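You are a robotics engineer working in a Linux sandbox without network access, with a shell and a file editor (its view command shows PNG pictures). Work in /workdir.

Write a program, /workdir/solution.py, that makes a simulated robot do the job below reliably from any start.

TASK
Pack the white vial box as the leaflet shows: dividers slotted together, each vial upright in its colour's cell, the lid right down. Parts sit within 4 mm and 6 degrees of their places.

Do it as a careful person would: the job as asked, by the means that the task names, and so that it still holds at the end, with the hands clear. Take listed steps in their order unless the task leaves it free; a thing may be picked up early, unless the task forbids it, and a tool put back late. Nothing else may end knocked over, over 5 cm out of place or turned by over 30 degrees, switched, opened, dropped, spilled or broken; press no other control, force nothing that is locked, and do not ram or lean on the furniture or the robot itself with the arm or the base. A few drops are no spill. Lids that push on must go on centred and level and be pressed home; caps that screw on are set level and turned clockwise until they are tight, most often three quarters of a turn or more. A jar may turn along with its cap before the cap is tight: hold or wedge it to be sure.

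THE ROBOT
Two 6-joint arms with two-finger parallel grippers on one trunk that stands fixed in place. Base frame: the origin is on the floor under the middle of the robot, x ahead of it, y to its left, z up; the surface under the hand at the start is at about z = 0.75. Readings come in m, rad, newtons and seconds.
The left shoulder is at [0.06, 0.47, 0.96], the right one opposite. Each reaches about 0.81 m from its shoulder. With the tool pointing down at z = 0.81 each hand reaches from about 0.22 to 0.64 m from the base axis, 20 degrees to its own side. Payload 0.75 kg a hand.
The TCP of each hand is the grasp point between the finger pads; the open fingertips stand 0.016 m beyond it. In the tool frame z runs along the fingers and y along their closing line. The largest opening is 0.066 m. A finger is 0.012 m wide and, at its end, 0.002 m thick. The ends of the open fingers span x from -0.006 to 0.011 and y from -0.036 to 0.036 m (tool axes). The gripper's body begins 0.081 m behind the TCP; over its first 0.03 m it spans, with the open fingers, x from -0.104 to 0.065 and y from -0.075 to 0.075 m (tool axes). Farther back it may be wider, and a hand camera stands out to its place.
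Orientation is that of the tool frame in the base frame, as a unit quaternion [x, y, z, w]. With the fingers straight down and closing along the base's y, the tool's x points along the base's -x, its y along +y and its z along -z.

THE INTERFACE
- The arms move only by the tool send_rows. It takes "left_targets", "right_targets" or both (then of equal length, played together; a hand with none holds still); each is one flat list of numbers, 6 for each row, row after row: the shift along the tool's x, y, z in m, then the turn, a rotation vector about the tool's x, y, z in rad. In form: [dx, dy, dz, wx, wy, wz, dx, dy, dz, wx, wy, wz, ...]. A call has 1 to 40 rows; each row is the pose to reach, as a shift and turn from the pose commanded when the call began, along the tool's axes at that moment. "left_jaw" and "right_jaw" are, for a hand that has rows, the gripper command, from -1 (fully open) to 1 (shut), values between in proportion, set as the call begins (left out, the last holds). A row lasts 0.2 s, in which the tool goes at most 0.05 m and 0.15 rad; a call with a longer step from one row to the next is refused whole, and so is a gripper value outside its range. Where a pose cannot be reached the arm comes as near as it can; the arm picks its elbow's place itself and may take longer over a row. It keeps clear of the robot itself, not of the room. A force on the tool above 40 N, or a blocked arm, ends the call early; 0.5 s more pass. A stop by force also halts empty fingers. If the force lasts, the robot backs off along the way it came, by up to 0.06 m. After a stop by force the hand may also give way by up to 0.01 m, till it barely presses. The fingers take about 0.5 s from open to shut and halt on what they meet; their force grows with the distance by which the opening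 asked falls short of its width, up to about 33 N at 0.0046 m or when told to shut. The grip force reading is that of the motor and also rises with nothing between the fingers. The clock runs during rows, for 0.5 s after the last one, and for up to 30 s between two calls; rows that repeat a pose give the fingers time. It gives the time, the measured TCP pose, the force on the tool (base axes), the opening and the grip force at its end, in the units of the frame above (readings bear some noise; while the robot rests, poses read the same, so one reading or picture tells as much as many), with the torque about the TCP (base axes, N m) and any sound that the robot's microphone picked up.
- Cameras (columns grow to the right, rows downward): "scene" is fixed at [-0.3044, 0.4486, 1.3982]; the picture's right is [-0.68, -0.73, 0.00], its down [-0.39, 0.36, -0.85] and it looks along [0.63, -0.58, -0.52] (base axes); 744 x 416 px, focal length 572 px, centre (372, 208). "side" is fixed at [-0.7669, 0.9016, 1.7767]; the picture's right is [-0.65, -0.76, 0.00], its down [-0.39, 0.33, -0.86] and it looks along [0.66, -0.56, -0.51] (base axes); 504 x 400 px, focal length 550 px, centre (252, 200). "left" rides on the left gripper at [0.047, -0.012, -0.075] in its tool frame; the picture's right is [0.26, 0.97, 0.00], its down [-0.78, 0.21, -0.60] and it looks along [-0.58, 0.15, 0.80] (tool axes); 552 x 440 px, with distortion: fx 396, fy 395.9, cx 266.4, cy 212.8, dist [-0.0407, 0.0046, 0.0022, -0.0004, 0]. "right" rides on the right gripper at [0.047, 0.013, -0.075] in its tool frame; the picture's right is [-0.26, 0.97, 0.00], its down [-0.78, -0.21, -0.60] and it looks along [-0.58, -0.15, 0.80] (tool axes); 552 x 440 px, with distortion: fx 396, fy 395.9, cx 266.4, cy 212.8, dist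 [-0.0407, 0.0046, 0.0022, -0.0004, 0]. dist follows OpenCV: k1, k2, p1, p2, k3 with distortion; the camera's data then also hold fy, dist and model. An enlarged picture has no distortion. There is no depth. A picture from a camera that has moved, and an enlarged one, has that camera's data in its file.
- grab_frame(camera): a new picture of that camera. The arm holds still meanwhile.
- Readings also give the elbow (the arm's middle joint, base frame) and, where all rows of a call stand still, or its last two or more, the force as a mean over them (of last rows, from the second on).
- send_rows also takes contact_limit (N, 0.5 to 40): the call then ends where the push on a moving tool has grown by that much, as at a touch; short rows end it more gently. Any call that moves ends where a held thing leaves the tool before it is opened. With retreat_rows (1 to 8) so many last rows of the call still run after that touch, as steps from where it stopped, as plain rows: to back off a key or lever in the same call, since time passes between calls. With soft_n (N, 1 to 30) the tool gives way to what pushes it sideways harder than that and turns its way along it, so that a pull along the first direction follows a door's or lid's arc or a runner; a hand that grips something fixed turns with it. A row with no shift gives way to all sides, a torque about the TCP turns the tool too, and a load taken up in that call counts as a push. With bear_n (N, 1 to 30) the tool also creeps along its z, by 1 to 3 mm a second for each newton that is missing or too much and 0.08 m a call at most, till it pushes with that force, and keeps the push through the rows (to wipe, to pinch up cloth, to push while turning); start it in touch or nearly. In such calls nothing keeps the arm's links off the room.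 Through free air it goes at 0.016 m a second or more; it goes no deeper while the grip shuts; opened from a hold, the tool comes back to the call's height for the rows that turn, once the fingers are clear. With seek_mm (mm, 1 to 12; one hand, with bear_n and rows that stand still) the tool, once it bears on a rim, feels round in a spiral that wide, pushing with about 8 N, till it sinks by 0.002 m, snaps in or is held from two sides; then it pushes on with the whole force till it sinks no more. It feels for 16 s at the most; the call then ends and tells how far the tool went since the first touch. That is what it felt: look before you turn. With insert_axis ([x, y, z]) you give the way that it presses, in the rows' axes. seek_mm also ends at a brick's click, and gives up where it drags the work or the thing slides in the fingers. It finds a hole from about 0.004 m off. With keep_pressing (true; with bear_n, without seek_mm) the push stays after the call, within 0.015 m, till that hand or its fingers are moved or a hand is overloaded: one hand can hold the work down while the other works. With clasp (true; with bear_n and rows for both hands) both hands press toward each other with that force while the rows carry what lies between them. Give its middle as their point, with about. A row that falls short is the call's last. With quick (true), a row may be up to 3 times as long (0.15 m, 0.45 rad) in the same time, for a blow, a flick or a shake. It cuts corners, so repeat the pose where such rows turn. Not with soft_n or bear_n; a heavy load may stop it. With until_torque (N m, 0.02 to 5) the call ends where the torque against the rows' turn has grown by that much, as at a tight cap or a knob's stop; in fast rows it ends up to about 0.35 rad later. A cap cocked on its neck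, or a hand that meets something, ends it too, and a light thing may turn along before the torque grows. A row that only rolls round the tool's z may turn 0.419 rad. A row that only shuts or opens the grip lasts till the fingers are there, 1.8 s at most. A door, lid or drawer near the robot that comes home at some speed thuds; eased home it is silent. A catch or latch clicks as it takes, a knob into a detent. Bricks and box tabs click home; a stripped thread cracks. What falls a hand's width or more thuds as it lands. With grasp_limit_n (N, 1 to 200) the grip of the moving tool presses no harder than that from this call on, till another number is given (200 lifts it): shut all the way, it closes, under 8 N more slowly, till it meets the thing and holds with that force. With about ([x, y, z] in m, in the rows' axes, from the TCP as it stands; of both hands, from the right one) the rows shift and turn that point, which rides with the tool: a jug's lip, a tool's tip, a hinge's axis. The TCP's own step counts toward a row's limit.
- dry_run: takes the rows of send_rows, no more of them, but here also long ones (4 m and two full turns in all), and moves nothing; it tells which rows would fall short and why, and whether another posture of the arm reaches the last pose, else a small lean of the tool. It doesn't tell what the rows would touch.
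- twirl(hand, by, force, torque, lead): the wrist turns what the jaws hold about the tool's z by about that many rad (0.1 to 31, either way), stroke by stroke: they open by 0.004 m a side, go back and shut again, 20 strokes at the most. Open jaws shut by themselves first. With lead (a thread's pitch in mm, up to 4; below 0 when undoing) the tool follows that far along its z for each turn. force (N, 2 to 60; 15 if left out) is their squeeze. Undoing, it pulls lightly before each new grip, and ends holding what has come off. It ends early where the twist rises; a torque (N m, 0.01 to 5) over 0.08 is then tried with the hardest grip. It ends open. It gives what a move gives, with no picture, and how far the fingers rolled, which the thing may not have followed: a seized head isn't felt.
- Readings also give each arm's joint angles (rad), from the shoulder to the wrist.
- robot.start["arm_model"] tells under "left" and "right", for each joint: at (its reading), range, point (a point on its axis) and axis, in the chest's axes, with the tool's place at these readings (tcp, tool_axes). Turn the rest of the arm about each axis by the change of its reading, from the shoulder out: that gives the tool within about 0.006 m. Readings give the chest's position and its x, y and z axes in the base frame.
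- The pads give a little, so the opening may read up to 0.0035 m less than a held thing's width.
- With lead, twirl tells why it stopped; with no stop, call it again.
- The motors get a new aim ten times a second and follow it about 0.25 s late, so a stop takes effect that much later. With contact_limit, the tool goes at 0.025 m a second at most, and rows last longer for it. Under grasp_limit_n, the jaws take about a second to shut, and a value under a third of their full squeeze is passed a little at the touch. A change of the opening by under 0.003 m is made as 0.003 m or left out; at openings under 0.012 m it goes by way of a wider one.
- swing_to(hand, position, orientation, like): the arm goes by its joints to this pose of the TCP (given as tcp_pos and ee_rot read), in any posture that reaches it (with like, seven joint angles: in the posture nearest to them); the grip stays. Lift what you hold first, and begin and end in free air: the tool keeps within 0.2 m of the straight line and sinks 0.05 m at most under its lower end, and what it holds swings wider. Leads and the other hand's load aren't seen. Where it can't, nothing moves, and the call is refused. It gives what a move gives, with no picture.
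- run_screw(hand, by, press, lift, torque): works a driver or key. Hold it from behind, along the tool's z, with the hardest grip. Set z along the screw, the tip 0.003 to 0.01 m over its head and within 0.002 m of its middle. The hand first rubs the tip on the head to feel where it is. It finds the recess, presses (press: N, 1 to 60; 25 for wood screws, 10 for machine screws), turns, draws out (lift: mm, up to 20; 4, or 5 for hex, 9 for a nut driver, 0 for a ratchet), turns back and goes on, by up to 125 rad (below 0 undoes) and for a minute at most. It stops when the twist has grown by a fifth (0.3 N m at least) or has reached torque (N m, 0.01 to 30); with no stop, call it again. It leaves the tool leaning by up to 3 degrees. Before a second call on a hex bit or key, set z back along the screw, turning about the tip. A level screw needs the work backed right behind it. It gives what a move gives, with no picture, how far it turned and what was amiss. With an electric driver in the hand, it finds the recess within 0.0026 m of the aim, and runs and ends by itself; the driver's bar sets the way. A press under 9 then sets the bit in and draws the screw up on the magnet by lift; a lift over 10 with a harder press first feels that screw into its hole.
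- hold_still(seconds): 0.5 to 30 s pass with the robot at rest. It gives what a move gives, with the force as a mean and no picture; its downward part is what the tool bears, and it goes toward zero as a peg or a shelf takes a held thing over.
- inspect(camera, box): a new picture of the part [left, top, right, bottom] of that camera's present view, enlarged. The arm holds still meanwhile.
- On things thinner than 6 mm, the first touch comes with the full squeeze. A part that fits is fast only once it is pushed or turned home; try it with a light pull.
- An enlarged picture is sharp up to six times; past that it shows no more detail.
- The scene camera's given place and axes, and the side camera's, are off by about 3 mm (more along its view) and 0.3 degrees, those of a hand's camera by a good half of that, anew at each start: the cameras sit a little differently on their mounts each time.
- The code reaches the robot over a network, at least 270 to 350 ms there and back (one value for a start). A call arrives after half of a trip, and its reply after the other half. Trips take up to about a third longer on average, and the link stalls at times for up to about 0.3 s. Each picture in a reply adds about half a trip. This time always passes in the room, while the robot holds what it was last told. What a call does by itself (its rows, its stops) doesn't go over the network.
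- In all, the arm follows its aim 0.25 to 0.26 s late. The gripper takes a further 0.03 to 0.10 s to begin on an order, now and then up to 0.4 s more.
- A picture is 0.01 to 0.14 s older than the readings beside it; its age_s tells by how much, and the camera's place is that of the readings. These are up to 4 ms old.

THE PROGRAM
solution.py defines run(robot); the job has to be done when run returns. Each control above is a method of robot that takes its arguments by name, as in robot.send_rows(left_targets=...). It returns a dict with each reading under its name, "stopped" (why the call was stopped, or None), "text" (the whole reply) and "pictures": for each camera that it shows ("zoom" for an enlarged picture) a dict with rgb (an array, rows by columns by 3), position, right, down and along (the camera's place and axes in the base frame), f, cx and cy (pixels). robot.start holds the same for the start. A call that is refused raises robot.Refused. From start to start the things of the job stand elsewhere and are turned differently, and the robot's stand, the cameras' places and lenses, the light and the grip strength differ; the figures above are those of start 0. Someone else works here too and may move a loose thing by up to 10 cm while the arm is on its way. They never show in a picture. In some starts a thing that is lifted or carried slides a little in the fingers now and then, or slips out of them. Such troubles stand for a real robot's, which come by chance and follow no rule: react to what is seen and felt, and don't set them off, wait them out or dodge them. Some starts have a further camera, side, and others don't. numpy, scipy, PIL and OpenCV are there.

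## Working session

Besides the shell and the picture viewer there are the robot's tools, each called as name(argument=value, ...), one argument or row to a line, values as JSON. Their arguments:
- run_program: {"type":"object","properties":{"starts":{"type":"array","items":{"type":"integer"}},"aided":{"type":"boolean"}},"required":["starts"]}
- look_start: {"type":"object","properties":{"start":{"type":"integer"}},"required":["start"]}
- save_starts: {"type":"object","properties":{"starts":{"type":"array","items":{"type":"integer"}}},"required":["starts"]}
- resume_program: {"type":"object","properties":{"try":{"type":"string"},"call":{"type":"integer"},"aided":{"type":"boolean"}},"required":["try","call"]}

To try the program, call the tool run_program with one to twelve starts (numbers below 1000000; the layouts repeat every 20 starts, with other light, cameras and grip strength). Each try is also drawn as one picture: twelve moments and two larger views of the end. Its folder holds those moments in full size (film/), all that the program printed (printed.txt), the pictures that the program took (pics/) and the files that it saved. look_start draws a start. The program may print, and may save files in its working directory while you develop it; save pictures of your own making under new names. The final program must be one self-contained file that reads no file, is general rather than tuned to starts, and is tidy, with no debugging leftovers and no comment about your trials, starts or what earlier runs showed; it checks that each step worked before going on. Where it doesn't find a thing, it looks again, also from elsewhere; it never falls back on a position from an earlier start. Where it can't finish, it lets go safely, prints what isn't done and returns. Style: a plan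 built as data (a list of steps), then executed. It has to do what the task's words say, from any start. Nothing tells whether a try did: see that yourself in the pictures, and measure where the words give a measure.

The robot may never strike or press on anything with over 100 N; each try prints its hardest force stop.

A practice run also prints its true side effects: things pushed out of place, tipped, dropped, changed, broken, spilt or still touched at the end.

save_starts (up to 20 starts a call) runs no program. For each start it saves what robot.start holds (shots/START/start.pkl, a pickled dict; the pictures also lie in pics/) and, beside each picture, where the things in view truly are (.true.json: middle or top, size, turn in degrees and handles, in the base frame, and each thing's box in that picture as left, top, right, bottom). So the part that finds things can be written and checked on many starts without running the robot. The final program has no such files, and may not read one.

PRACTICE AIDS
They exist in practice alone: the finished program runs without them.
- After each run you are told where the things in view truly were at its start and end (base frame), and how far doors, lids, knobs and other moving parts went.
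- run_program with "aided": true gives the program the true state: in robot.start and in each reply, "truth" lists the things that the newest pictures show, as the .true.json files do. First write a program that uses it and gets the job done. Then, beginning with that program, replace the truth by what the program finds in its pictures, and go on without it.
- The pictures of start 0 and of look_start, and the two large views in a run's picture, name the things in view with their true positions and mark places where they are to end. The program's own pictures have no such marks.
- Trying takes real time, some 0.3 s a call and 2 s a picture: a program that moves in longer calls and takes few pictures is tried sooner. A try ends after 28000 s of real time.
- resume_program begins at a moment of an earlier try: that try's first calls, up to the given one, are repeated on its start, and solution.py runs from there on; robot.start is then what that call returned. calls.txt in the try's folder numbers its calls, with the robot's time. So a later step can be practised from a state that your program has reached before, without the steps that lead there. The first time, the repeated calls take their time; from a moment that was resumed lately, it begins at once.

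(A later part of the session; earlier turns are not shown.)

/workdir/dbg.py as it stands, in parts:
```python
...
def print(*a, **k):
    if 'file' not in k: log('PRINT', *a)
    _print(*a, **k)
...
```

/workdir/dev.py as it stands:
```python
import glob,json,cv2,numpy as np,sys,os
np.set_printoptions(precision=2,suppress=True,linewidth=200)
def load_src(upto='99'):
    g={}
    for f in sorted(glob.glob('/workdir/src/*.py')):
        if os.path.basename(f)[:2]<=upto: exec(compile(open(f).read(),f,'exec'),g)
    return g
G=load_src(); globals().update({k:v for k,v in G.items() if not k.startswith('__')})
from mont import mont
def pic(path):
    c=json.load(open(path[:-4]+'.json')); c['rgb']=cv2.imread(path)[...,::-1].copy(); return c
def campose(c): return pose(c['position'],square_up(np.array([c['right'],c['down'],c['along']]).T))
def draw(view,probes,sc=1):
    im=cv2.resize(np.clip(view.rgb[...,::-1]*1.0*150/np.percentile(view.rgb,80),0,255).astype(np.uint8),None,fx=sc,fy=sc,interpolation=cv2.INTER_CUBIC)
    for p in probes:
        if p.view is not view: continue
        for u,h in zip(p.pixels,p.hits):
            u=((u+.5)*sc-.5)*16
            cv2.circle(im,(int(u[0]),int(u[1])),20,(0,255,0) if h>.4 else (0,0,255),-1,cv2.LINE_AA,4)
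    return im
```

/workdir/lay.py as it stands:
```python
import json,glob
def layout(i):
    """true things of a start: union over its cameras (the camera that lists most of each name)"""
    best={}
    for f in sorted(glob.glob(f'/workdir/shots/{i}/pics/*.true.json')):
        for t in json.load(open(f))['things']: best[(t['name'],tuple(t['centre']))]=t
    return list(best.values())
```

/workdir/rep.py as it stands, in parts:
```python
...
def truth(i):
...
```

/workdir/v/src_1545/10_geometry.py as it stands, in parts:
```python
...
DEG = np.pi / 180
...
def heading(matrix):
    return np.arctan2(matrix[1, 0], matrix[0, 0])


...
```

```bash
cd /workdir && cat src/30_vision.py src/35_finding.py
```

```text
# ---------------------------------------------------------------- fitting shapes to pictures

class Body:
    """A shape at a pose. With a parent, the pose is given in the parent's frame."""

    def __init__(self, shape, place, parent=None, colour=None):
        self.shape, self.place, self.parent, self.colour = shape, place.copy(), parent, colour
        self.home = parent, self.place
        self.hits, self.samples, self.variance = np.zeros(3), np.zeros(3), np.eye(6)

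    def world(self):
        return self.place if self.parent is None else self.parent.world() @ self.place

    def attach(self, parent):
        """From now on it moves with the parent, or with None stands by itself."""
        self.place, self.parent = self.world() if parent is None else inv(parent.world()) @ self.world(), parent

    def corners(self):
        return apply(self.world(), self.shape.corners)

    def middle(self):
        return self.corners().mean(0)

    def outline(self, eye=UP):
        return apply(self.world(), self.shape.outline(apply(inv(self.world()), eye))[0])

    def __str__(self):
        return " ".join(filter(None, ("the", self.colour, self.shape.NAME)))


class View:
    """A picture without distortion, taken by a camera that is mounted on a hand."""

    def __init__(self, picture, hand, mount):
        self.rgb = np.asarray(picture["rgb"])
        self.f, self.centre = picture["f"], np.array([picture["cx"], picture["cy"]]) - 0.5
        self.size = np.array(self.rgb.shape[1::-1])
        self.hand, self.mount = hand, mount
        level = np.median(self.rgb) * 0.15 + 8
        self.tone = np.log(cv2.GaussianBlur(self.rgb.astype(np.float32), (0, 0), 0.6) + np.float32(level))

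    def world(self):
        return self.hand.world() @ self.mount

    def pixels(self, points):
        local = apply(inv(self.world()), points)
        return self.f * local[..., :2] / np.maximum(local[..., 2:], 1e-3) + self.centre

    def inside(self, pixels, margin=0):
        return ((pixels >= margin) & (pixels <= self.size - 1 - margin)).all(-1)

    def on_plane(self, pixels, height):
        camera = self.world()
        rays = np.concatenate([(np.asarray(pixels) - self.centre) / self.f,
                               np.ones(np.shape(pixels)[:-1] + (1,))], -1) @ camera[:3, :3].T
        return camera[:3, 3] + rays * (height - camera[2, 3]) / np.minimum(rays[..., 2:], -1e-3)

    def flatten(self, image, frame, pitch, count):
        """The picture as it would lie on the frame's xy plane, count by count points about its origin."""
        plane = (inv(self.world()) @ frame)[:3, [0, 1, 3]]
        grid = np.array([[pitch, 0, -pitch * (count - 1) / 2], [0, pitch, -pitch * (count - 1) / 2], [0, 0, 1]])
        lens = np.array([[self.f, 0, self.centre[0]], [0, self.f, self.centre[1]], [0, 0, 1]])
        return cv2.warpPerspective(image, lens @ plane @ grid, (count, count),
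                                   flags=cv2.INTER_LINEAR | cv2.WARP_INVERSE_MAP)

    def clear(self):
        """1 where the picture shows the bench, 0 where the fingers are in the way."""
        mask = np.zeros(self.size[::-1], np.uint8)
        mask[2:-2, 2:-2] = 1
        for corners in self.hand.shape.fingers:
            hull = cv2.convexHull(self.pixels(apply(self.hand.world(), corners)).astype(np.int32))
            cv2.fillConvexPoly(mask, hull, 0)
        return cv2.erode(mask, np.ones((7, 7), np.uint8)).astype(np.float32)

    def colour(self):
        """The picture with its colour cast taken out; the bench's bright parts count as white."""
        rgb = cv2.GaussianBlur(self.rgb.astype(np.float32), (0, 0), 0.8)
        low = rgb.min(2)
        return rgb / np.median(rgb[low >= np.percentile(low, 80)], axis=0)

    def sample(self, image, pixels):
        grid = pixels.reshape(len(pixels), -1, 2).astype(np.float32)
        values = cv2.remap(image, grid[..., 0], grid[..., 1], cv2.INTER_LINEAR, borderMode=cv2.BORDER_REPLICATE)
        return values.reshape(pixels.shape[:-1] + image.shape[2:])


def hidden(points, eye, body, margin):
    """Which of the points the body's solids, grown by the margin, hide from the eye."""
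    back = inv(body.world())
    eye, rays = apply(back, eye), (points - eye) @ back[:3, :3].T
    result = np.zeros(len(points), bool)
    for planes in body.shape.solids:
        gap, rate = margin - planes[:, 3] - planes[:, :3] @ eye, rays @ planes[:, :3].T
        cut = gap / np.where(np.abs(rate) < 1e-12, 1e-12, rate)
        enter = np.where(rate < 0, cut, 0).max(1)
        leave = np.where(rate >= 0, cut, 1).min(1)
        result |= enter < np.minimum(leave, 1)
    return result


def chain(body):
    return [] if body is None else [body] + chain(body.parent)


class Probes:
    """Short scans across the edges that one body should show in one view."""

    REACH = 48

    def __init__(self, view, body, hiding, free, doubt, margin):
        camera, place = view.world(), body.world()
        eye = camera[:3, 3]
        points, along, bright = body.shape.outline(apply(inv(place), eye))
        axis = np.abs(along).argmax(1)
        points, along, bright = apply(place, points), along @ place[:3, :3].T, bright @ place[:3, :3].T
        keep = view.inside(view.pixels(points), 4) & (apply(inv(camera), points)[:, 2] > 0.02)
        for other in hiding:
            if keep.any() and other.shape is not None:
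                keep[keep] = ~hidden(points[keep], eye, other, -0.1 * MM if other is body else margin)
        pixels = view.pixels(points)
        stretch = view.pixels(points + along) - pixels
        keep &= np.linalg.norm(stretch, axis=1) > 0.5
        points, bright, pixels, stretch, self.axis = (a[keep] for a in (points, bright, pixels, stretch, axis))
        self.view, self.body, self.pixels, self.count = view, body, pixels, len(points)
        if not self.count:
            return
        self.normal = unit(stretch) @ np.array([[0, 1], [-1, 0]])
        self.weight = np.clip(np.linalg.norm(stretch, axis=1) / 4, 0.2, 1)
        local = apply(inv(camera), points)
        rate = np.c_[self.normal, -(self.normal * local[:, :2]).sum(1) / local[:, 2]] * view.f / local[:, 2:]
        rate = rate @ camera[:3, :3].T
        self.jacobian = np.zeros((self.count, 6 * len(free)))
        for k, item in enumerate(free):
            if item in chain(body):
                axes, origin = item.world()[:3, :3], item.world()[:3, 3]
                self.jacobian[:, 6 * k:6 * k + 6] = np.c_[rate @ axes, np.cross(points - origin, rate) @ axes]
        self.jacobian = self.jacobian @ doubt
        self.range = np.linalg.norm(self.jacobian, axis=1)
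        self.scan(stretch, np.sign((rate * bright).sum(1)))

    def scan(self, stretch, polarity):
        """Marks the steps in tone along each scan, with their strength and exact place."""
        offsets = np.arange(-self.REACH - 2, self.REACH + 3)
        taps = np.linspace(-1, 1, 7)
        grid = (self.pixels[:, None, None] + offsets[None, :, None, None] * self.normal[:, None, None]
                + taps[None, None, :, None] * stretch[:, None, None])
        tone = self.view.sample(self.view.tone, grid)
        slopes = (tone[:, 2:] - tone[:, :-2]) / 2
        slope = slopes.mean(2)
        size = np.sqrt((slope ** 2).mean(2))
        steady = np.clip(size - 0.5 * slopes.mean(3).std(2), 0, None)
        before, middle, after = size[:, :-2], size[:, 1:-1], size[:, 2:]
        peak = (middle > before) & (middle >= after) & self.view.inside(grid[:, 2:-2, 3], 1)
        agrees = polarity[:, None] * slope[:, 1:-1].mean(2) >= 0
        strength = steady[:, 1:-1] ** 2
        self.strength = peak * np.where(agrees, 1, 0.15) * strength / (strength + 0.018 ** 2)
        self.offset = offsets[2:-2] + np.clip((before - after) / (2 * (before - 2 * middle + after) - 1e-9), -0.5, 0.5)


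def search(probes, start, tries):
    """The step, in units of doubt, that lays the scans best on edges, found by climbing from many first guesses."""
    jacobian, strength, offset, weight, reach = (np.concatenate([getattr(p, name) for p in probes])
                                                 for name in ("jacobian", "strength", "offset", "weight", "range"))
    count, width = strength.shape
    rows = np.arange(count)
    steps = np.random.default_rng(0).normal(size=(tries, len(start))) * np.linspace(0, 1.3, tries)[:, None]
    widest = float(np.clip(np.median(reach) * 0.5, 1.5, 8)) if tries > 1 else 1.5
    outer = (jacobian[:, :, None] * jacobian[:, None, :]).reshape(count, -1)
    for blur in np.geomspace(widest, 0.9, 5):
        mass = gaussian_filter1d(strength, blur, axis=1, mode="constant") * blur * 2.5066
        target = gaussian_filter1d(strength * offset, blur, axis=1, mode="constant") * blur * 2.5066 / (mass + 1e-9)
        for _ in range(4):
            at = np.clip(np.rint(steps @ jacobian.T).astype(int) + width // 2, 0, width - 1)
            pull = weight * np.minimum(mass[rows, at], 1) / (blur ** 2 * 4)
            normal = (pull @ outer).reshape(len(steps), len(start), -1) + np.eye(len(start))
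            steps = np.linalg.solve(normal, ((pull * target[rows, at]) @ jacobian - start)[..., None])[..., 0]
    at = np.clip(np.rint(steps @ jacobian.T).astype(int) + width // 2, 0, width - 1)
    hits = np.minimum(mass[rows, at], 1)
    best = np.argmax(hits @ weight - 0.5 * ((steps + start) ** 2).sum(1))
    for probe, own in zip(probes, np.split(hits[best], np.cumsum([probe.count for probe in probes]))):
        probe.hits = own
    return steps[best], np.linalg.inv(normal[best])


def fit(views, doubts, seen=(), hiding=(), tries=48):
    """Moves each body within its doubt so that its edges, and those of the seen bodies, meet the pictures'.

    A doubt is a matrix whose columns are the likely steps along and about the body's own axes."""
    free, seen = list(doubts), list(dict.fromkeys([*doubts, *seen]))
    doubt = block_diag(*doubts.values())
    doubt = doubt[:, doubt.any(0)]
    probes, gone = [], np.zeros(doubt.shape[1])
    for attempts, margin in ((tries, 1.5 * MM), (max(tries // 3, 1), 1.0 * MM), (1, 0.7 * MM)):
        probes = [Probes(view, body, dict.fromkeys([view.hand, *seen, *hiding]), free, doubt, margin)
                  for view in views for body in seen]
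        probes = [probe for probe in probes if probe.count]
        if not probes:
            break
        step, variance = search(probes, gone, attempts)
        gone = gone + step
        for body, own in zip(free, np.split(doubt, len(free))):
            body.place, body.variance = body.place @ from_step(own @ step), own @ variance @ own.T
    for body in seen:
        body.hits, body.samples = np.zeros(3), np.zeros(3)
    for probe in probes:
        probe.body.hits += np.bincount(probe.axis, probe.weight * probe.hits, 3)
        probe.body.samples += np.bincount(probe.axis, probe.weight, 3)
    return probes


def evidence(*bodies):
    """The share of fitted bodies' edges that were found, marked down where few were in view."""
    return sum(body.hits.sum() for body in bodies) / (sum(body.samples.sum() for body in bodies) + 20)


def weakest(body):
    """The same for its edges along x or along y alone, whichever is less."""
    return (body.hits / (body.samples + 4))[:2].min()


# ---------------------------------------------------------------- first guesses at where things are

HUES = {"red": 0, "yellow": 48, "green": 135, "blue": 220}
LYING_DOUBT = spread(4, 1, (0, 1), 4)


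def on_bench(points):
    return (points[..., 0] > 0.17) & (points[..., 0] < 0.62) & (np.abs(points[..., 1]) < 0.6)


def hue_of(colour):
    red, green, blue = np.moveaxis(np.asarray(colour), -1, 0)
    return np.arctan2(np.sqrt(3) * (green - blue), 2 * red - green - blue)


def saturation(colour):
    return (colour.max(-1) - colour.min(-1)) / (colour.max(-1) + 0.12)


def colour_name(colour):
    return min(HUES, key=lambda name: abs(wrap(hue_of(colour) - HUES[name] * DEG)))


def grid_points(frame, pitch, count):
    line = (np.arange(count) - (count - 1) / 2) * pitch
    return apply(frame, np.stack([*np.meshgrid(line, line), np.zeros((count, count))], -1))


def peaks(score, floor, apart):
    """Rows and columns of the local maxima above a floor."""
    return zip(*np.nonzero((score > floor) & (score >= cv2.dilate(score, np.ones((apart, apart), np.uint8)))))


def sides(view, frame, pitch, size, half):
    """For each point of the frame's plane, how well the sides of a rectangle about it lie on clean edges."""
    tone, clear = (view.flatten(image, frame, pitch, size) for image in (view.tone, view.clear))
    slopes = [cv2.Sobel(tone, -1, 1 - axis, axis, ksize=1) for axis in (0, 1)]
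    total, reach = 0, [round(length * MM / pitch) for length in half]
    for axis, stretch in ((0, np.array((0, 1))), (1, np.array((1, 0)))):
        power = cv2.transform(cv2.blur(slopes[axis], 1 + 8 * stretch) ** 2, np.ones((1, 3)) / 3)
        clutter = cv2.transform(cv2.blur(slopes[1 - axis] ** 2, 1 + 8 * stretch), np.ones((1, 3)) / 3)
        strength = np.where(clear > 0.99, power / (power + 6 * clutter + 0.05 ** 2), 0.2).astype(np.float32)
        strength = cv2.dilate(strength, np.ones(1 + 2 * stretch, np.uint8))
        side = np.sqrt(cv2.blur(strength, 1 + 2 * reach[1 - axis] * stretch).clip(0))
        total = total + np.roll(side, reach[axis], 1 - axis) + np.roll(side, -reach[axis], 1 - axis)
    total[:reach[1]] = total[-reach[1]:] = total[:, :reach[0]] = total[:, -reach[0]:] = 0
    return total


def rectangles(view, shape, count, near=None):
    """Upright poses of the shape at which its level rectangles best meet the picture's edges."""
    pitch, size, yaws = 2 * MM, 280, np.arange(0, 180, 4) * DEG
    middle = view.on_plane(view.size * (0.5, 0.33), TABLE)
    if near is not None:
        size, yaws, middle = max(shape.HALF) + 60, heading(near) + np.arange(-9, 10, 3) * DEG, near[:3, 3]
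    found = []
    for yaw in yaws:
        frame = shift(*middle[:2], TABLE) @ turn(z=yaw)
        score = sum(sides(view, frame @ shift(z=z * MM), pitch, size, half) for *half, z in shape.FRAMES)
        for row, column in peaks(score, score.max() * 0.8, 9):
            found.append((score[row, column], frame @ shift(*(np.array([column, row]) - (size - 1) / 2) * pitch)))
    places = [place for _, place in sorted(found, key=lambda item: -item[0]) if on_bench(place[:3, 3])]
    return distinct(places)[:count]


def distinct(places):
    kept = []
    for place in places[:200]:
        if not any(np.linalg.norm((place - other)[:2, 3]) < 8 * MM
                   and abs(wrap(heading(place) - heading(other), np.pi)) < 9 * DEG for other in kept):
            kept.append(place)
    return kept


def caps(view, height=TABLE + 0.08):
    """The colour and place of each cap that shows: a coloured ring round a white disc."""
    pitch, size = 1 * MM, 700
    frame = shift(*view.on_plane(view.size * (0.5, 0.33), height))
    colour = view.flatten(view.colour * view.clear[..., None], frame, pitch, size)
    vivid = cv2.GaussianBlur(saturation(colour), (0, 0), 1)
    around = np.rint([(7 * np.sin(angle), 7 * np.cos(angle)) for angle in np.arange(10) * np.pi / 5]).astype(int)
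    score = np.min([np.roll(vivid, offset, (0, 1)) for offset in around], 0) - vivid
    points = grid_points(frame, pitch, size)
    score = cv2.GaussianBlur(score, (0, 0), 1) * on_bench(points) * (colour.min(2) > 0.45)
    return [(colour_name(colour[tuple((at + around).T % size)].mean(0)), points[at])
            for at in peaks(score, 0.1, 15)]


def lying_vials(view, height):
    """The colour and pose of each vial that seems to lie at a height: a label and a cap between dark glass."""
    pitch, size, found = 2 * MM, 350, []
    frame = shift(*view.on_plane(view.size * (0.5, 0.33), height + Vial.RADIUS * MM))
    colour = view.flatten(view.colour * view.clear[..., None], frame, pitch, size)
    points, vivid = grid_points(frame, pitch, size), np.ptp(colour, axis=2) > 0.19
    glass = ~vivid & (colour.max(2) < 0.55) & colour.any(2)
    for name, hue in HUES.items():
        own = vivid & (np.abs(wrap(hue_of(colour) - hue * DEG)) < 24 * DEG)
        parts = ((own, (-15, -8, 0, 7, 13), (-6, 0, 6)), (glass, (-35, -30, -24, 21, 24), (-6, 6)),
                 (own, (35,), (-4, 0, 4)), (~own, (-12, 0, 12), (-18, 18)))
        at = np.argwhere(own & on_bench(points))
        for yaw in np.arange(0, 360, 8) * DEG if len(at) else ():
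            shares = []
            for image, xs, ys in parts:
                steps = apply(turn(z=yaw), list(itertools.product(xs, ys, [0])))[:, 1::-1] * MM / pitch
                shares.append(image[tuple((at[:, None] + np.rint(steps).astype(int)).T % size)].mean(0))
            score = shares[0] * np.prod(0.3 + 0.7 * np.array(shares[1:]), axis=0)
            found += [(score[k], name, shift(*points[tuple(at[k])][:2], height) @ turn(z=yaw))
                      for k in np.flatnonzero(score > 0.45)]
    kept = []
    for _, name, place in sorted(found, key=lambda item: -item[0]):
        if all(np.linalg.norm((place - other)[:3, 3]) > 20 * MM for _, other in kept):
            kept.append((name, place))
    return kept


def colours_at(view, body, points):
    """The colours that the view shows at those of a body's points that the fingers leave free."""
    pixels = view.pixels(apply(body.world(), points))[None]
    return view.sample(view.colour, pixels)[view.sample(view.clear, pixels) * view.inside(pixels) > 0.99]


def label_showing(views, box, side=-1):
    """How much of the orange label the views show on one long side of the box; 1 for a whole one."""
    points = np.array(list(itertools.product(range(-36, 37, 8), (31 * side,), (9, 17, 25)))) * MM
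    colours = [colours_at(view, box, points) for view in views
               if apply(inv(box.world()), view.world()[:3, 3])[1] * side > 0.05]
    orange = [(np.abs(hue_of(seen) - 24 * DEG) < 14 * DEG) & (saturation(seen) > 0.4) for seen in colours]
    return sum(part.sum() for part in orange) / len(points)


def print_showing(views, lid):
    """In what share of the views that show it the lid's top is blank at its margin and printed in the middle."""
    margin = np.array([(x, y, LID.TOP) for x in range(-52, 53, 8) for y in (-25, 25)]) * MM
    middle = np.array([(x, y, LID.TOP) for x in range(-34, 35, 1) for y in range(-12, 13, 2)]) * MM
    votes = []
    for view in views:
        blank, inked = (colours_at(view, lid, points).mean(1) for points in (margin, middle))
        if len(blank) > len(margin) / 2 and len(inked):
            white = np.median(blank)
            votes.append(white > 0.6 and np.percentile(blank, 8) > 0.88 * white
                         and np.percentile(inked, 3) < 0.9 * np.median(inked) and np.median(inked) > 0.9 * white)
    return sum(votes) / max(len(votes), 1)


def matches(shape, view, doubt, count=3, near=None):
    """Bodies of that shape fitted to a view from the likely places; with near, only from those about there."""
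    bodies = [Body(shape, guess) for guess in rectangles(view, shape, count, near)]
    for body in bodies:
        fit([view], {body: doubt}, tries=32)
    return bodies


def stands(view):
    """Stands fitted to a view from the poses that put the most caps over holes, each with that count."""
    points = np.array([point for _, point in caps(view)]).reshape(-1, 3)
    guesses = {}
    for (a, b), hole in itertools.product(itertools.combinations(points, 2), STAND.HOLES):
        if abs(np.linalg.norm(b - a) - 0.05) < 0.006:
            place = shift(*a[:2], TABLE) @ turn(z=np.arctan2(*(b - a)[1::-1])) @ shift(*-hole)
            misses = np.linalg.norm(apply(inv(place), points)[:, None, :2] - STAND.HOLES, axis=2).min(1)
            guesses[tuple(np.rint(place[:2, 3] / 0.01))] = (np.clip(1.5 - misses / 0.01, 0, 1).sum(), place)
    found = [(Body(STAND, place), count) for count, place in sorted(guesses.values(), key=lambda g: -g[0])[:4]]
    for body, _ in found:
        fit([view], {body: spread(4, 10, 3, 3)}, tries=32)
    return found
```

```bash
cd /workdir && cat src/40_arm.py src/45_calibration.py
```

```text
# ---------------------------------------------------------------- the arms

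class Trouble(Exception):
    """A step did not go as it should."""


def about(axis, angle):
    cross = np.array([[0, -axis[2], axis[1]], [axis[2], 0, -axis[0]], [-axis[1], axis[0], 0]])
    return np.eye(3) + np.sin(angle) * cross + (1 - np.cos(angle)) * cross @ cross


def camera_pose(picture):
    return pose(picture["position"], square_up(np.array([picture[k] for k in ("right", "down", "along")]).T))


class Arm:
    """One arm. Poses are true ones; what is read and what is commanded stay inside this class."""

    MOTORS = [0, 1, 3, 4, 5, 6]
    SAG = np.array([0, 0.043, 0.033, 0, 0, 0])                     # rad for each m of lever
    FRICTION = np.array([0.005, 0.012, 0.0065, 0.002, 0.002, 0.004])  # rad that a joint trails its aim
    STRAIGHT, OPEN = 0.195, 0.066

    def __init__(self, robot, side):
        self.robot, self.side = robot, side
        model, chest = robot.start["arm_model"][side], np.array(robot.start["chest position"])
        self.rest, points, axes, self.limits = (np.array(model[key], float)[self.MOTORS]
                                                for key in ("at", "point", "axis", "range"))
        self.points, self.axes = points + chest, unit(axes)
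        self.tool = pose(model["tcp"] + chest, square_up(np.array(model["tool_axes"]).T))
        self.shoulder = self.points[1]
        self.offset, self.joints, self.way, self.synced = np.zeros(6), self.rest, np.zeros(6), False
        self.whim, self.dice = 0, np.random.default_rng(0)    # chance in the choice between ways of working
        self.hand = Body(None, np.eye(4))
        self.take(robot.start)
        self.aim = self.read.copy()
        self.picture = robot.start["pictures"][side]
        self.size = np.array(self.picture["rgb"].shape[1::-1])
        self.mount = self.plain_mount = self.find_mount(inv(self.read) @ camera_pose(self.picture))

    # kinematics

    def forward(self, joints):
        """The tool's pose at these joint angles, and how it moves with each of them."""
        axes, origin, lines, pivots = np.eye(3), np.zeros(3), [], []
        for axis, point, angle in zip(self.axes, self.points, joints - self.rest):
            lines.append(axes @ axis)
            pivots.append(axes @ point + origin)
            axes = axes @ about(axis, angle)
            origin = pivots[-1] - axes @ point
        tool = pose(origin, axes) @ self.tool
        return tool, np.c_[np.cross(lines, tool[:3, 3] - pivots), lines].T

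    def refine(self, goal, joints):
        for _ in range(25):
            tool, jacobian = self.forward(joints)
            miss = np.r_[goal[:3, 3] - tool[:3, 3], tool[:3, :3] @ to_step(inv(tool) @ goal)[3:]]
            if np.abs(miss).max() < 1e-6:
                return joints
            step = np.linalg.solve(jacobian.T @ jacobian + 1e-8 * np.eye(6), jacobian.T @ miss)
            joints = joints + step * min(1, 0.4 / np.abs(step).max())
        return None

    def solve(self, goal, bend=0.3):
        """Joint angles for a pose, with the elbow up and bent by that much at least, or None."""
        wrist, home = goal[:3, 3] - 0.2 * goal[:3, 2] - self.shoulder, self.points[4] - self.shoulder
        if np.linalg.norm(wrist) > 0.606:
            return None
        seed = np.array([self.rest[0], 0.3, 1.4, 0, 1.4, 0])
        seed[0] += self.axes[0, 2] * wrap(np.arctan2(wrist[1], wrist[0]) - np.arctan2(home[1], home[0]))
        seed[5] = heading(inv(self.forward(seed)[0]) @ goal)
        joints = self.refine(goal, seed)
        if joints is None:
            return None
        joints[5] = wrap(joints[5])
        inside = (joints > self.limits[:, 0] + 0.15).all() and (joints < self.limits[:, 1] - 0.15).all()
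        return joints if inside and joints[2] > self.STRAIGHT + bend and joints[4] > 0.3 else None

    def command(self, joints, way):
        """The pose to ask for so that the joints, coming that way, get to these angles."""
        sag = -self.SAG * self.forward(joints)[1][2]
        return self.forward(joints - self.offset - sag + self.FRICTION * way)[0]

    # readings

    def take(self, reply):
        side = self.side
        self.gap, self.push = reply[side + "_finger_gap"], reply[side + "_ft_force"][2]
        self.hand.shape = hand_shape(round(self.gap, 4))
        self.locate(pose(reply[side + "_tcp_pos"], Rotation.from_quat(reply[side + "_ee_rot"]).as_matrix()),
                    np.array(reply[side + "_joint angles"])[self.MOTORS])

    def locate(self, read, near):
        joints = self.refine(read, near)
        self.read, self.joints = read, near if joints is None else joints
        self.hand.place = self.forward(self.joints + self.offset)[0]

    @property
    def place(self):
        return self.hand.place

    def find_mount(self, given):
        """The camera's place on the hand, by where the fingers show in its picture."""
        picture = self.picture
        lens = np.array([[picture["f"], 0, picture["cx"] - 0.5], [0, picture["fy"], picture["cy"] - 0.5], [0, 0, 1]])
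        square = lens.copy()
        square[1, 1] = square[0, 0]
        rgb = cv2.undistort(np.asarray(picture["rgb"]), lens, np.array(picture["dist"]), None, square)
        view = View({**picture, "rgb": rgb}, Body(None, np.eye(4)), given)
        fingers = Body(self.hand.shape, np.eye(4))
        fit([view], {fingers: spread(2, 2.5, 0.15, 0.15)}, tries=100)
        return inv(fingers.place) @ given

    def vantages(self, target):
        """Postures, well above the bench, from which the camera sees a point aslant between the fingers."""
        postures, eye = [], self.mount[:3, 3]
        slants = ((-25, 20), (-25, 32), (-12, 20), (-12, 40), (0, 30), (0, 44), (12, 44))
        for yaw, (pitch, angle), distance in itertools.product(range(0, 360, 30), slants, (0.26, 0.32, 0.38)):
            sight = eye + distance * unit((-np.tan(angle * DEG), -eye[1] / 0.09, 1))
            goal = shift(*target) @ turn(z=yaw * DEG) @ turn(y=pitch * DEG) @ DOWN @ shift(*-sight)
            if goal[2, 3] > CRUISE and 0.24 < goal[0, 3] < target[0] + 0.04:
                postures.append(self.solve(goal))
        return [joints for joints in postures if joints is not None]

    def pixels(self, points, place):
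        """Where points show in the camera's whole picture, with the hand at a place."""
        local, lens = apply(inv(place @ self.mount), points), self.picture
        return lens["f"] * local[:, :2] / np.maximum(local[:, 2:], 0.02) + (lens["cx"], lens["cy"])

    def look(self, points=None, margin=12):
        """A picture from the hand's camera once the arm has come to rest, enlarged to the given points."""
        box = np.r_[0, 0, self.size]
        if points is not None and len(points):
            pixels = np.clip(self.pixels(points, self.place), 0, box[2:])
            middle = (pixels.min(0) + pixels.max(0)) / 2
            half = box[2:] / 2 * np.clip(((np.ptp(pixels, axis=0) + 2 * margin) / box[2:]).max(), 1 / 5, 1)
            middle = np.clip(middle, half, box[2:] - half)
            box = np.r_[middle - half, middle + half]
        self.take(self.robot.hold_still(seconds=0.7))
        picture = self.robot.inspect(camera=self.side, box=[round(float(x)) for x in box])["pictures"]["zoom"]
        view = View(picture, Body(self.hand.shape, self.place), self.mount)
        view.arm, view.joints = self, self.joints
        return view

    def rebase(self, view):
        """Brings the camera's place in an earlier view up to date with the calibration."""
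        view.hand.place, view.mount = self.forward(view.joints + self.offset)[0], self.mount
        return view

    # moves

    def ask(self, control, **arguments):
        try:
            return control(**arguments)
        except self.robot.Refused as refusal:
            raise Trouble(f"the {self.side} arm refuses a move: {refusal}") from None

    def send(self, aims, gap=None, **options):
        """Plays commanded poses, one for each row."""
        if gap is not None:
            options[self.side + "_jaw"] = float(np.clip(1 - 2 * gap / self.OPEN, -1, 1))
        for first in range(0, len(aims), 22):
            rows = [to_step(inv(self.aim) @ aim) for aim in aims[first:first + 22]]
            reply = self.ask(self.robot.send_rows, **{self.side + "_targets": np.ravel(rows).tolist()}, **options)
            self.aim = aims[first:first + 22][-1]
            self.heed(reply)

    def heed(self, reply):
        """Takes the readings. After a move that ended early the commanded pose is only roughly known."""
        self.take(reply)
        if reply["stopped"] or "out of reach" in reply["text"]:
            self.aim = self.read if reply["stopped"] else self.command(self.joints + self.offset, self.way)
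            self.synced = False
            raise Trouble(f"the {self.side} arm was stopped: {reply['stopped'] or 'out of reach'}")

    def swing(self, joints):
        """Goes by the joints through free air, which also makes the commanded pose known again."""
        aim = self.command(joints, 0)
        reply = self.ask(self.robot.swing_to, hand=self.side, position=aim[:3, 3].tolist(),
                         orientation=Rotation.from_matrix(aim[:3, :3]).as_quat().tolist(),
                         like=np.insert(joints - self.offset, 2, 0).tolist())
        self.aim, self.way, self.synced = aim, np.zeros(6), True
        self.heed(reply)

    def effort(self, *goals):
        """How awkward it is to work at these poses; infinite where one is out of reach."""
        postures = [self.solve(goal, 0.45) for goal in goals]
        if any(joints is None for joints in postures):
            return np.inf
        ahead = max(apply(goal, hand_shape(self.OPEN).vertices)[:, 0].max() for goal in goals)
        bend, roll = min(joints[2] for joints in postures) - self.STRAIGHT, postures[0][5]
        return (self.whim * self.dice.random() + 0.15 * abs(roll - self.joints[5]) + 2 * max(abs(roll) - 2.4, 0)
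                + 6 * max(0.8 - bend, 0) + 25 * max(ahead - 0.55, 0))

    def move(self, *goals, pace=0.035, gap=None):
        """Straight lines through the goals, with each joint's aim led by what its friction takes."""
        start, joints, aims = self.place, self.joints + self.offset, []
        stuck = joints
        for goal in goals:
            end = self.solve(goal, 0.1)
            if end is None:
                raise Trouble(f"the {self.side} arm does not reach {goal[:3, 3].round(3)}")
            turning = max(np.abs(end - joints).max(), np.linalg.norm(to_step(inv(start) @ goal)[3:]))
            count = int(np.ceil(max(np.linalg.norm((goal - start)[:3, 3]) / pace, turning / min(0.12, 4 * pace), 1)))
            for part in np.arange(1, count + 1) / count:
                between = joints + (end - joints) * part
                exact = self.refine(pose(start[:3, 3] + (goal - start)[:3, 3] * part,
                                         self.forward(between)[0][:3, :3]), between)
                between = between if exact is None else exact
                moves = np.abs(between - stuck) > 0.001
                self.way, stuck = np.where(moves, np.sign(between - stuck), self.way), np.where(moves, between, stuck)
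                aims.append(self.command(between, self.way))
            start, joints = goal, end
        self.send(self.spaced(aims), gap)

    def spaced(self, aims):
        """The same poses, with rows put in where a step is too long."""
        rows = [self.aim]
        for aim in aims:
            last, step = rows[-1], to_step(inv(rows[-1]) @ aim)
            count = int(max(np.linalg.norm(step[:3]) / 0.047, np.linalg.norm(step[3:]) / 0.14)) + 1
            rows += [last @ from_step(step * k / count) for k in range(1, count + 1)]
        return rows[1:]

    def glide(self, goal, point, slack=None):
        """Shifts the aim by what a point of the tool lacks, and tells what it then still lacks.

        The orientation is left alone, which keeps the wrist from wandering. Slack is let out at the end."""
        way = apply(goal, point) - apply(self.place, point)
        count = int(np.linalg.norm(way) / (4 * MM)) + 1
        aims = [shift(*(way * k / count)) @ self.aim for k in range(1, count + 1)]
        self.send(aims if slack is None else aims + [aims[-1], shift(*slack) @ aims[-1]])
        return apply(goal, point) - apply(self.place, point)

    def held_up(self, goal, point):
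        """Whether something under the tool, and not just the joints' friction, keeps it above a pose."""
        return (apply(self.place, point) - apply(goal, point))[2] > 3 * MM and self.push > 5.5

    def settle(self, goal, point, within=0.8 * MM, onward=(0, 0, 0), gap=None):
        """Comes down on a pose with the waist, shoulder and elbow all turning, till a point of the tool is right.

        The waist comes from the side that suits the onward way, and is eased so that it does not creep on."""
        tool, jacobian = self.forward(self.refine(goal, self.joints))
        waist, shoulder, elbow = unit(jacobian[:3, :3].T + np.cross(jacobian[3:, :3].T, -0.2 * tool[:3, 2]))
        waist = waist * np.copysign(1, waist @ onward)
        way = (shoulder + elbow) / -(shoulder + elbow)[2] + 0.4 * waist
        far, near, close = (shift(*(-back * MM * way)) @ goal for back in (26, 14, 7))
        slack = None if waist @ onward > 0.2 else -2 * MM * waist
        for attempt in range(5):
            self.move(far, near, pace=0.012, gap=gap)
            for last, stage in ((near, close), (close, goal)):
                if self.held_up(last, point):
                    raise Trouble(f"the {self.side} hand meets something on its way down")
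                miss = self.glide(stage, point, slack if stage is goal else None)
            askew = np.linalg.norm(to_step(inv(self.place) @ goal)[3:])
            if max(np.linalg.norm(miss[:2]), askew / 20) < within * (1 + 0.3 * attempt):
                return
        raise Trouble(f"the {self.side} hand does not come to rest at its place")

    def grip(self, gap, force=200):
        """Opens or shuts the fingers where the hand stands."""
        self.send([self.aim] * 2, gap, grasp_limit_n=force)


class Calibration:
    """Works out the arms' joint offsets from views of level things that stay where they are."""

    DOUBT = np.array([15, 8, 8, 45, 20, 25, 4, 4, 4]) / 1000    # rad: six joints, then the camera's turn

    def __init__(self, arms):
        self.arms, self.sightings = list(arms), {}
        self.found = np.zeros((len(self.arms), 9))

    def add(self, view, landmark):
        """Takes up a view in which the landmark may lie some centimetres from where it is expected."""
        guesses = matches(landmark.shape, view, spread(4, 10, 3, 3), 2, landmark.place)
        if guesses and self.sight(view, landmark, max(guesses, key=evidence).place):
            self.solve()

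    def sight(self, view, landmark, guess):
        body = Body(landmark.shape, guess)
        fit([view], {body: spread(2, 3, 1, 1)}, tries=32)
        if body.hits.sum() > 0.5 * body.samples.sum() > 25:
            root = np.linalg.inv(np.linalg.cholesky(body.variance + spread(0.2, 0.2, 0.05, 0.05) ** 2))
            self.sightings[view] = landmark, inv(view.world()) @ body.place, root
        return view in self.sightings

    def polish(self):
        """Fits each view again from where the landmark now should be, and drops those that disagree."""
        for view, (landmark, _, _) in list(self.sightings.items()):
            self.sight(view, landmark, landmark.place)
        while self.sightings and max((misses := self.solve()).values()) > 2.5:
            del self.sightings[max(misses, key=misses.get)]

    def turn_round(self, landmark):
        """Gives a landmark that looks the same from both ends the opposite heading."""
        landmark.place = landmark.place @ turn(z=np.pi)
        for view, (mark, seen, root) in self.sightings.items():
            if mark is landmark:
                self.sightings[view] = mark, seen @ turn(z=np.pi), root * (-1, -1, 1, -1, -1, 1)

    def count(self, arm, landmark):
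        return sum(view.arm is arm and sighting[0] is landmark for view, sighting in self.sightings.items())

    def solve(self):
        """Updates the arms and the landmarks, and tells how badly each view still fits."""
        landmarks = list(dict.fromkeys(sighting[0] for sighting in self.sightings.values()))

        def misses(guess):
            self.found = guess[:self.found.size].reshape(self.found.shape)
            for arm, found in zip(self.arms, self.found * self.DOUBT):
                arm.offset, arm.mount = found[:6], turn(*found[6:]) @ arm.plain_mount
            for landmark, (x, y, yaw) in zip(landmarks, guess[self.found.size:].reshape(-1, 3)):
                landmark.place = shift(x, y, TABLE) @ turn(z=yaw)
            return np.concatenate([self.found.ravel()] + [
                root @ to_step(inv(view.arm.rebase(view).world() @ seen) @ landmark.place)
                for view, (landmark, seen, root) in self.sightings.items()])

        first = np.r_[self.found.ravel(), np.ravel([(*mark.place[:2, 3], heading(mark.place)) for mark in landmarks])]
        left = misses(least_squares(misses, first, x_scale="jac", max_nfev=15).x)[self.found.size:]
        for arm in self.arms:
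            arm.locate(arm.read, arm.joints)
        return dict(zip(self.sightings, np.sqrt((left.reshape(-1, 6) ** 2).mean(1))))
```

```bash
cd /workdir && nproc && cat rep.py | head -50 && python3 - <<'E'
from rep import *
for i in range(20):
    T=truth(i); s=T['stand'][:2,3]
    loose=[(n,((c[:2]-s)*1000).round().astype(int).tolist(), 'LY' if c[2]<.78 else '') for n,c in T['vials'] if c[2]<.791]
    print(i,(s*1000).round(),'box',((T['box'][:2,3]-s)*1000).round(),round(heading(T['box'])/DEG),'lid',((T['lid'][:2,3]-s)*1000).round(),round(heading(T['lid'])/DEG),loose)
E
```

```text
2
# offline replay of survey data (runs 015/016) + truth
from dev import *
import pickle,glob
from lay import layout
STANDS={2:(.34,.09),10:(.34,.24),12:(.39,.19),16:(.34,.24)}
def truth(i):
    L=layout(i); T={}
    def P(t,z): return shift(*t['centre'][:2],z)@turn(z=t['yaw']*DEG)
    for t in L:
        n=t['name']
        if n=='white vial box': T['box']=P(t,.75)
        if n.startswith('long'): T['long']=P(t,.755); T['holder']=P(t,.75)@shift(.02,.01)
        if n=='white box lid': T['lid']=P(t,t['centre'][2]-.0255); T['lidtilt']=t['tilt']
        if n=='vial stand': T['stand']=P(t,.75)
        if 'sealed' in n: T.setdefault('vials',[]).append((n.split()[0],np.array(t['centre'])))
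    if 'stand' not in T: T['stand']=shift(*STANDS[i],.75)@turn(z=-np.pi/2)
    return T
class Replay:
    def __init__(s,i):
        s.start=pickle.load(open(f'/workdir/shots/{i}/start.pkl','rb'))
        s.files=sorted(glob.glob(f'/workdir/runs/01[56]_start{i}/pics/*zoom.png')); s.k=0
    def hold_still(s,seconds):
        c=pic(s.files[s.k]); side=s.side; st=s.start; rd=pose(st[side+'_tcp_pos'],Rotation.from_quat(st[side+'_ee_rot']).as_matrix())
        m=inv(rd)@campose(st['pictures'][side]); nom=m.copy(); nom[:3,3]=(.04685,.01288,-.07545) if side=='right' else (.04685,-.0123,-.0761)
        d=rd[:3,:3]@(m-nom)[:3,3]; h=shift(*-d)@campose(c)@inv(nom); q=s.arm.solve(h,0.0); q=s.arm.joints if q is None else q
        return {side+'_ft_force':(0,0,0),side+'_finger_gap':st[side+'_finger_gap'],side+'_tcp_pos':h[:3,3],side+'_ee_rot':Rotation.from_matrix(h[:3,:3]).as_quat(),side+'_joint angles':np.insert(q,2,0)}
    def inspect(s,camera,box):
        s.k+=1; return {'pictures':{'zoom':pic(s.files[s.k-1])}}
ORDER='LRRRRRRRRLLLLLLL'
def views(i,arms=None):
    r=Replay(i); A={'L':Arm(r,'left'),'R':Arm(r,'right')}; V=[]
    for a in A.values():
        if hasattr(a,'find_fingers'): a.find_fingers()
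    for h,f in zip(ORDER,r.files):
        a=A[h]; r.arm=a; r.side=a.side
        V.append(a.look())
    return A,V
def calibrated(i):
    A,V=views(i); found,box,stand=pickle.load(open(f'/workdir/v/cal{i}.pkl','rb'))
    for a,f in zip(A.values(),found*Calibration.DOUBT): a.offset,a.mount=f[:6],turn(*f[6:])@a.plain_mount
    return A,[v.arm.rebase(v) for v in V],Body(BOX,box),Body(STAND,stand)
S=np.diag(spread(1,1,1,1))
def err(T,b):
    e=to_step(inv(T)@b.world())/S; return f'{np.hypot(*e[:2]):.0f},{wrap(e[5],180):.0f}'
0 [340. 140.] box [  25. -244.] -65 lid [  65. -457.] -83 [('green', [-124, -267], '')]
1 [390. 140.] box [  29. -269.] -78 lid [  83. -430.] -18 [('green', [-68, -265], '')]
2 [340.  90.] box [  31. -258.] -75 lid [  91. -470.] -105 [('yellow', [15, -113], ''), ('green', [-124, -157], '')]
3 [340. 190.] box [  26. -229.] -94 lid [ 150. -401.] 91 [('yellow', [-60, -161], ''), ('green', [-104, -126], ''), ('green', [-16, 182], '')]
4 [340. 190.] box [  27. -250.] -107 lid [  82. -466.] -106 [('yellow', [-34, -150], ''), ('green', [10, 176], '')]
5 [390.  40.] box [  30. -240.] -90 lid [ 103. -406.] 169 [('yellow', [-89, -177], '')]
6 [390. 140.] box [  29. -255.] -74 lid [ 119. -511.] -20 [('green', [12, -147], ''), ('green', [-105, 56], '')]
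7 [340. 190.] box [  32. -251.] -79 lid [  61. -433.] 23 [('green', [-77, -140], '')]
8 [390.  40.] box [  33. -250.] -91 lid [  55. -521.] 57 [('yellow', [25, -136], '')]
9 [340. 190.] box [  32. -272.] -112 lid [ 121. -454.] 118 [('green', [-118, -188], '')]
10 [340. 240.] box [  28. -240.] -108 lid [ 124. -471.] 33 [('green', [-61, -131], ''), ('green', [29, 114], '')]
11 [440. 240.] box [  31. -251.] -96 lid [ 107. -420.] 35 [('green', [-4, -116], ''), ('green', [35, 200], '')]
12 [390. 190.] box [  29. -253.] -95 lid [ 141. -489.] -107 [('yellow', [23, -131], ''), ('green', [-155, -218], '')]
13 [390. 140.] box [  26. -233.] -84 lid [ 116. -513.] 118 [('green', [-73, -232], '')]
14 [340. 140.] box [  30. -240.] -90 lid [ 109. -489.] 143 [('green', [-45, -245], ''), ('green', [14, 114], '')]
15 [340.  90.] box [  27. -265.] -66 lid [  91. -436.] 48 []
16 [340. 240.] box [  29. -265.] -75 lid [  94. -531.] 98 [('green', [-111, -225], ''), ('green', [8, 141], '')]
17 [390. 190.] box [  28. -239.] -86 lid [  90. -543.] 69 [('green', [-31, -135], '')]
18 [338.  83.] box [  29. -231.] -91 lid [  67. -435.] -156 [('green', [-34, -137], ''), ('green', [35, 142], '')]
19 [340. 140.] box [  35. -237.] -80 lid [  86. -438.] 97 [('green', [-39, -234], 'LY'), ('green', [5, 112], '')]
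```

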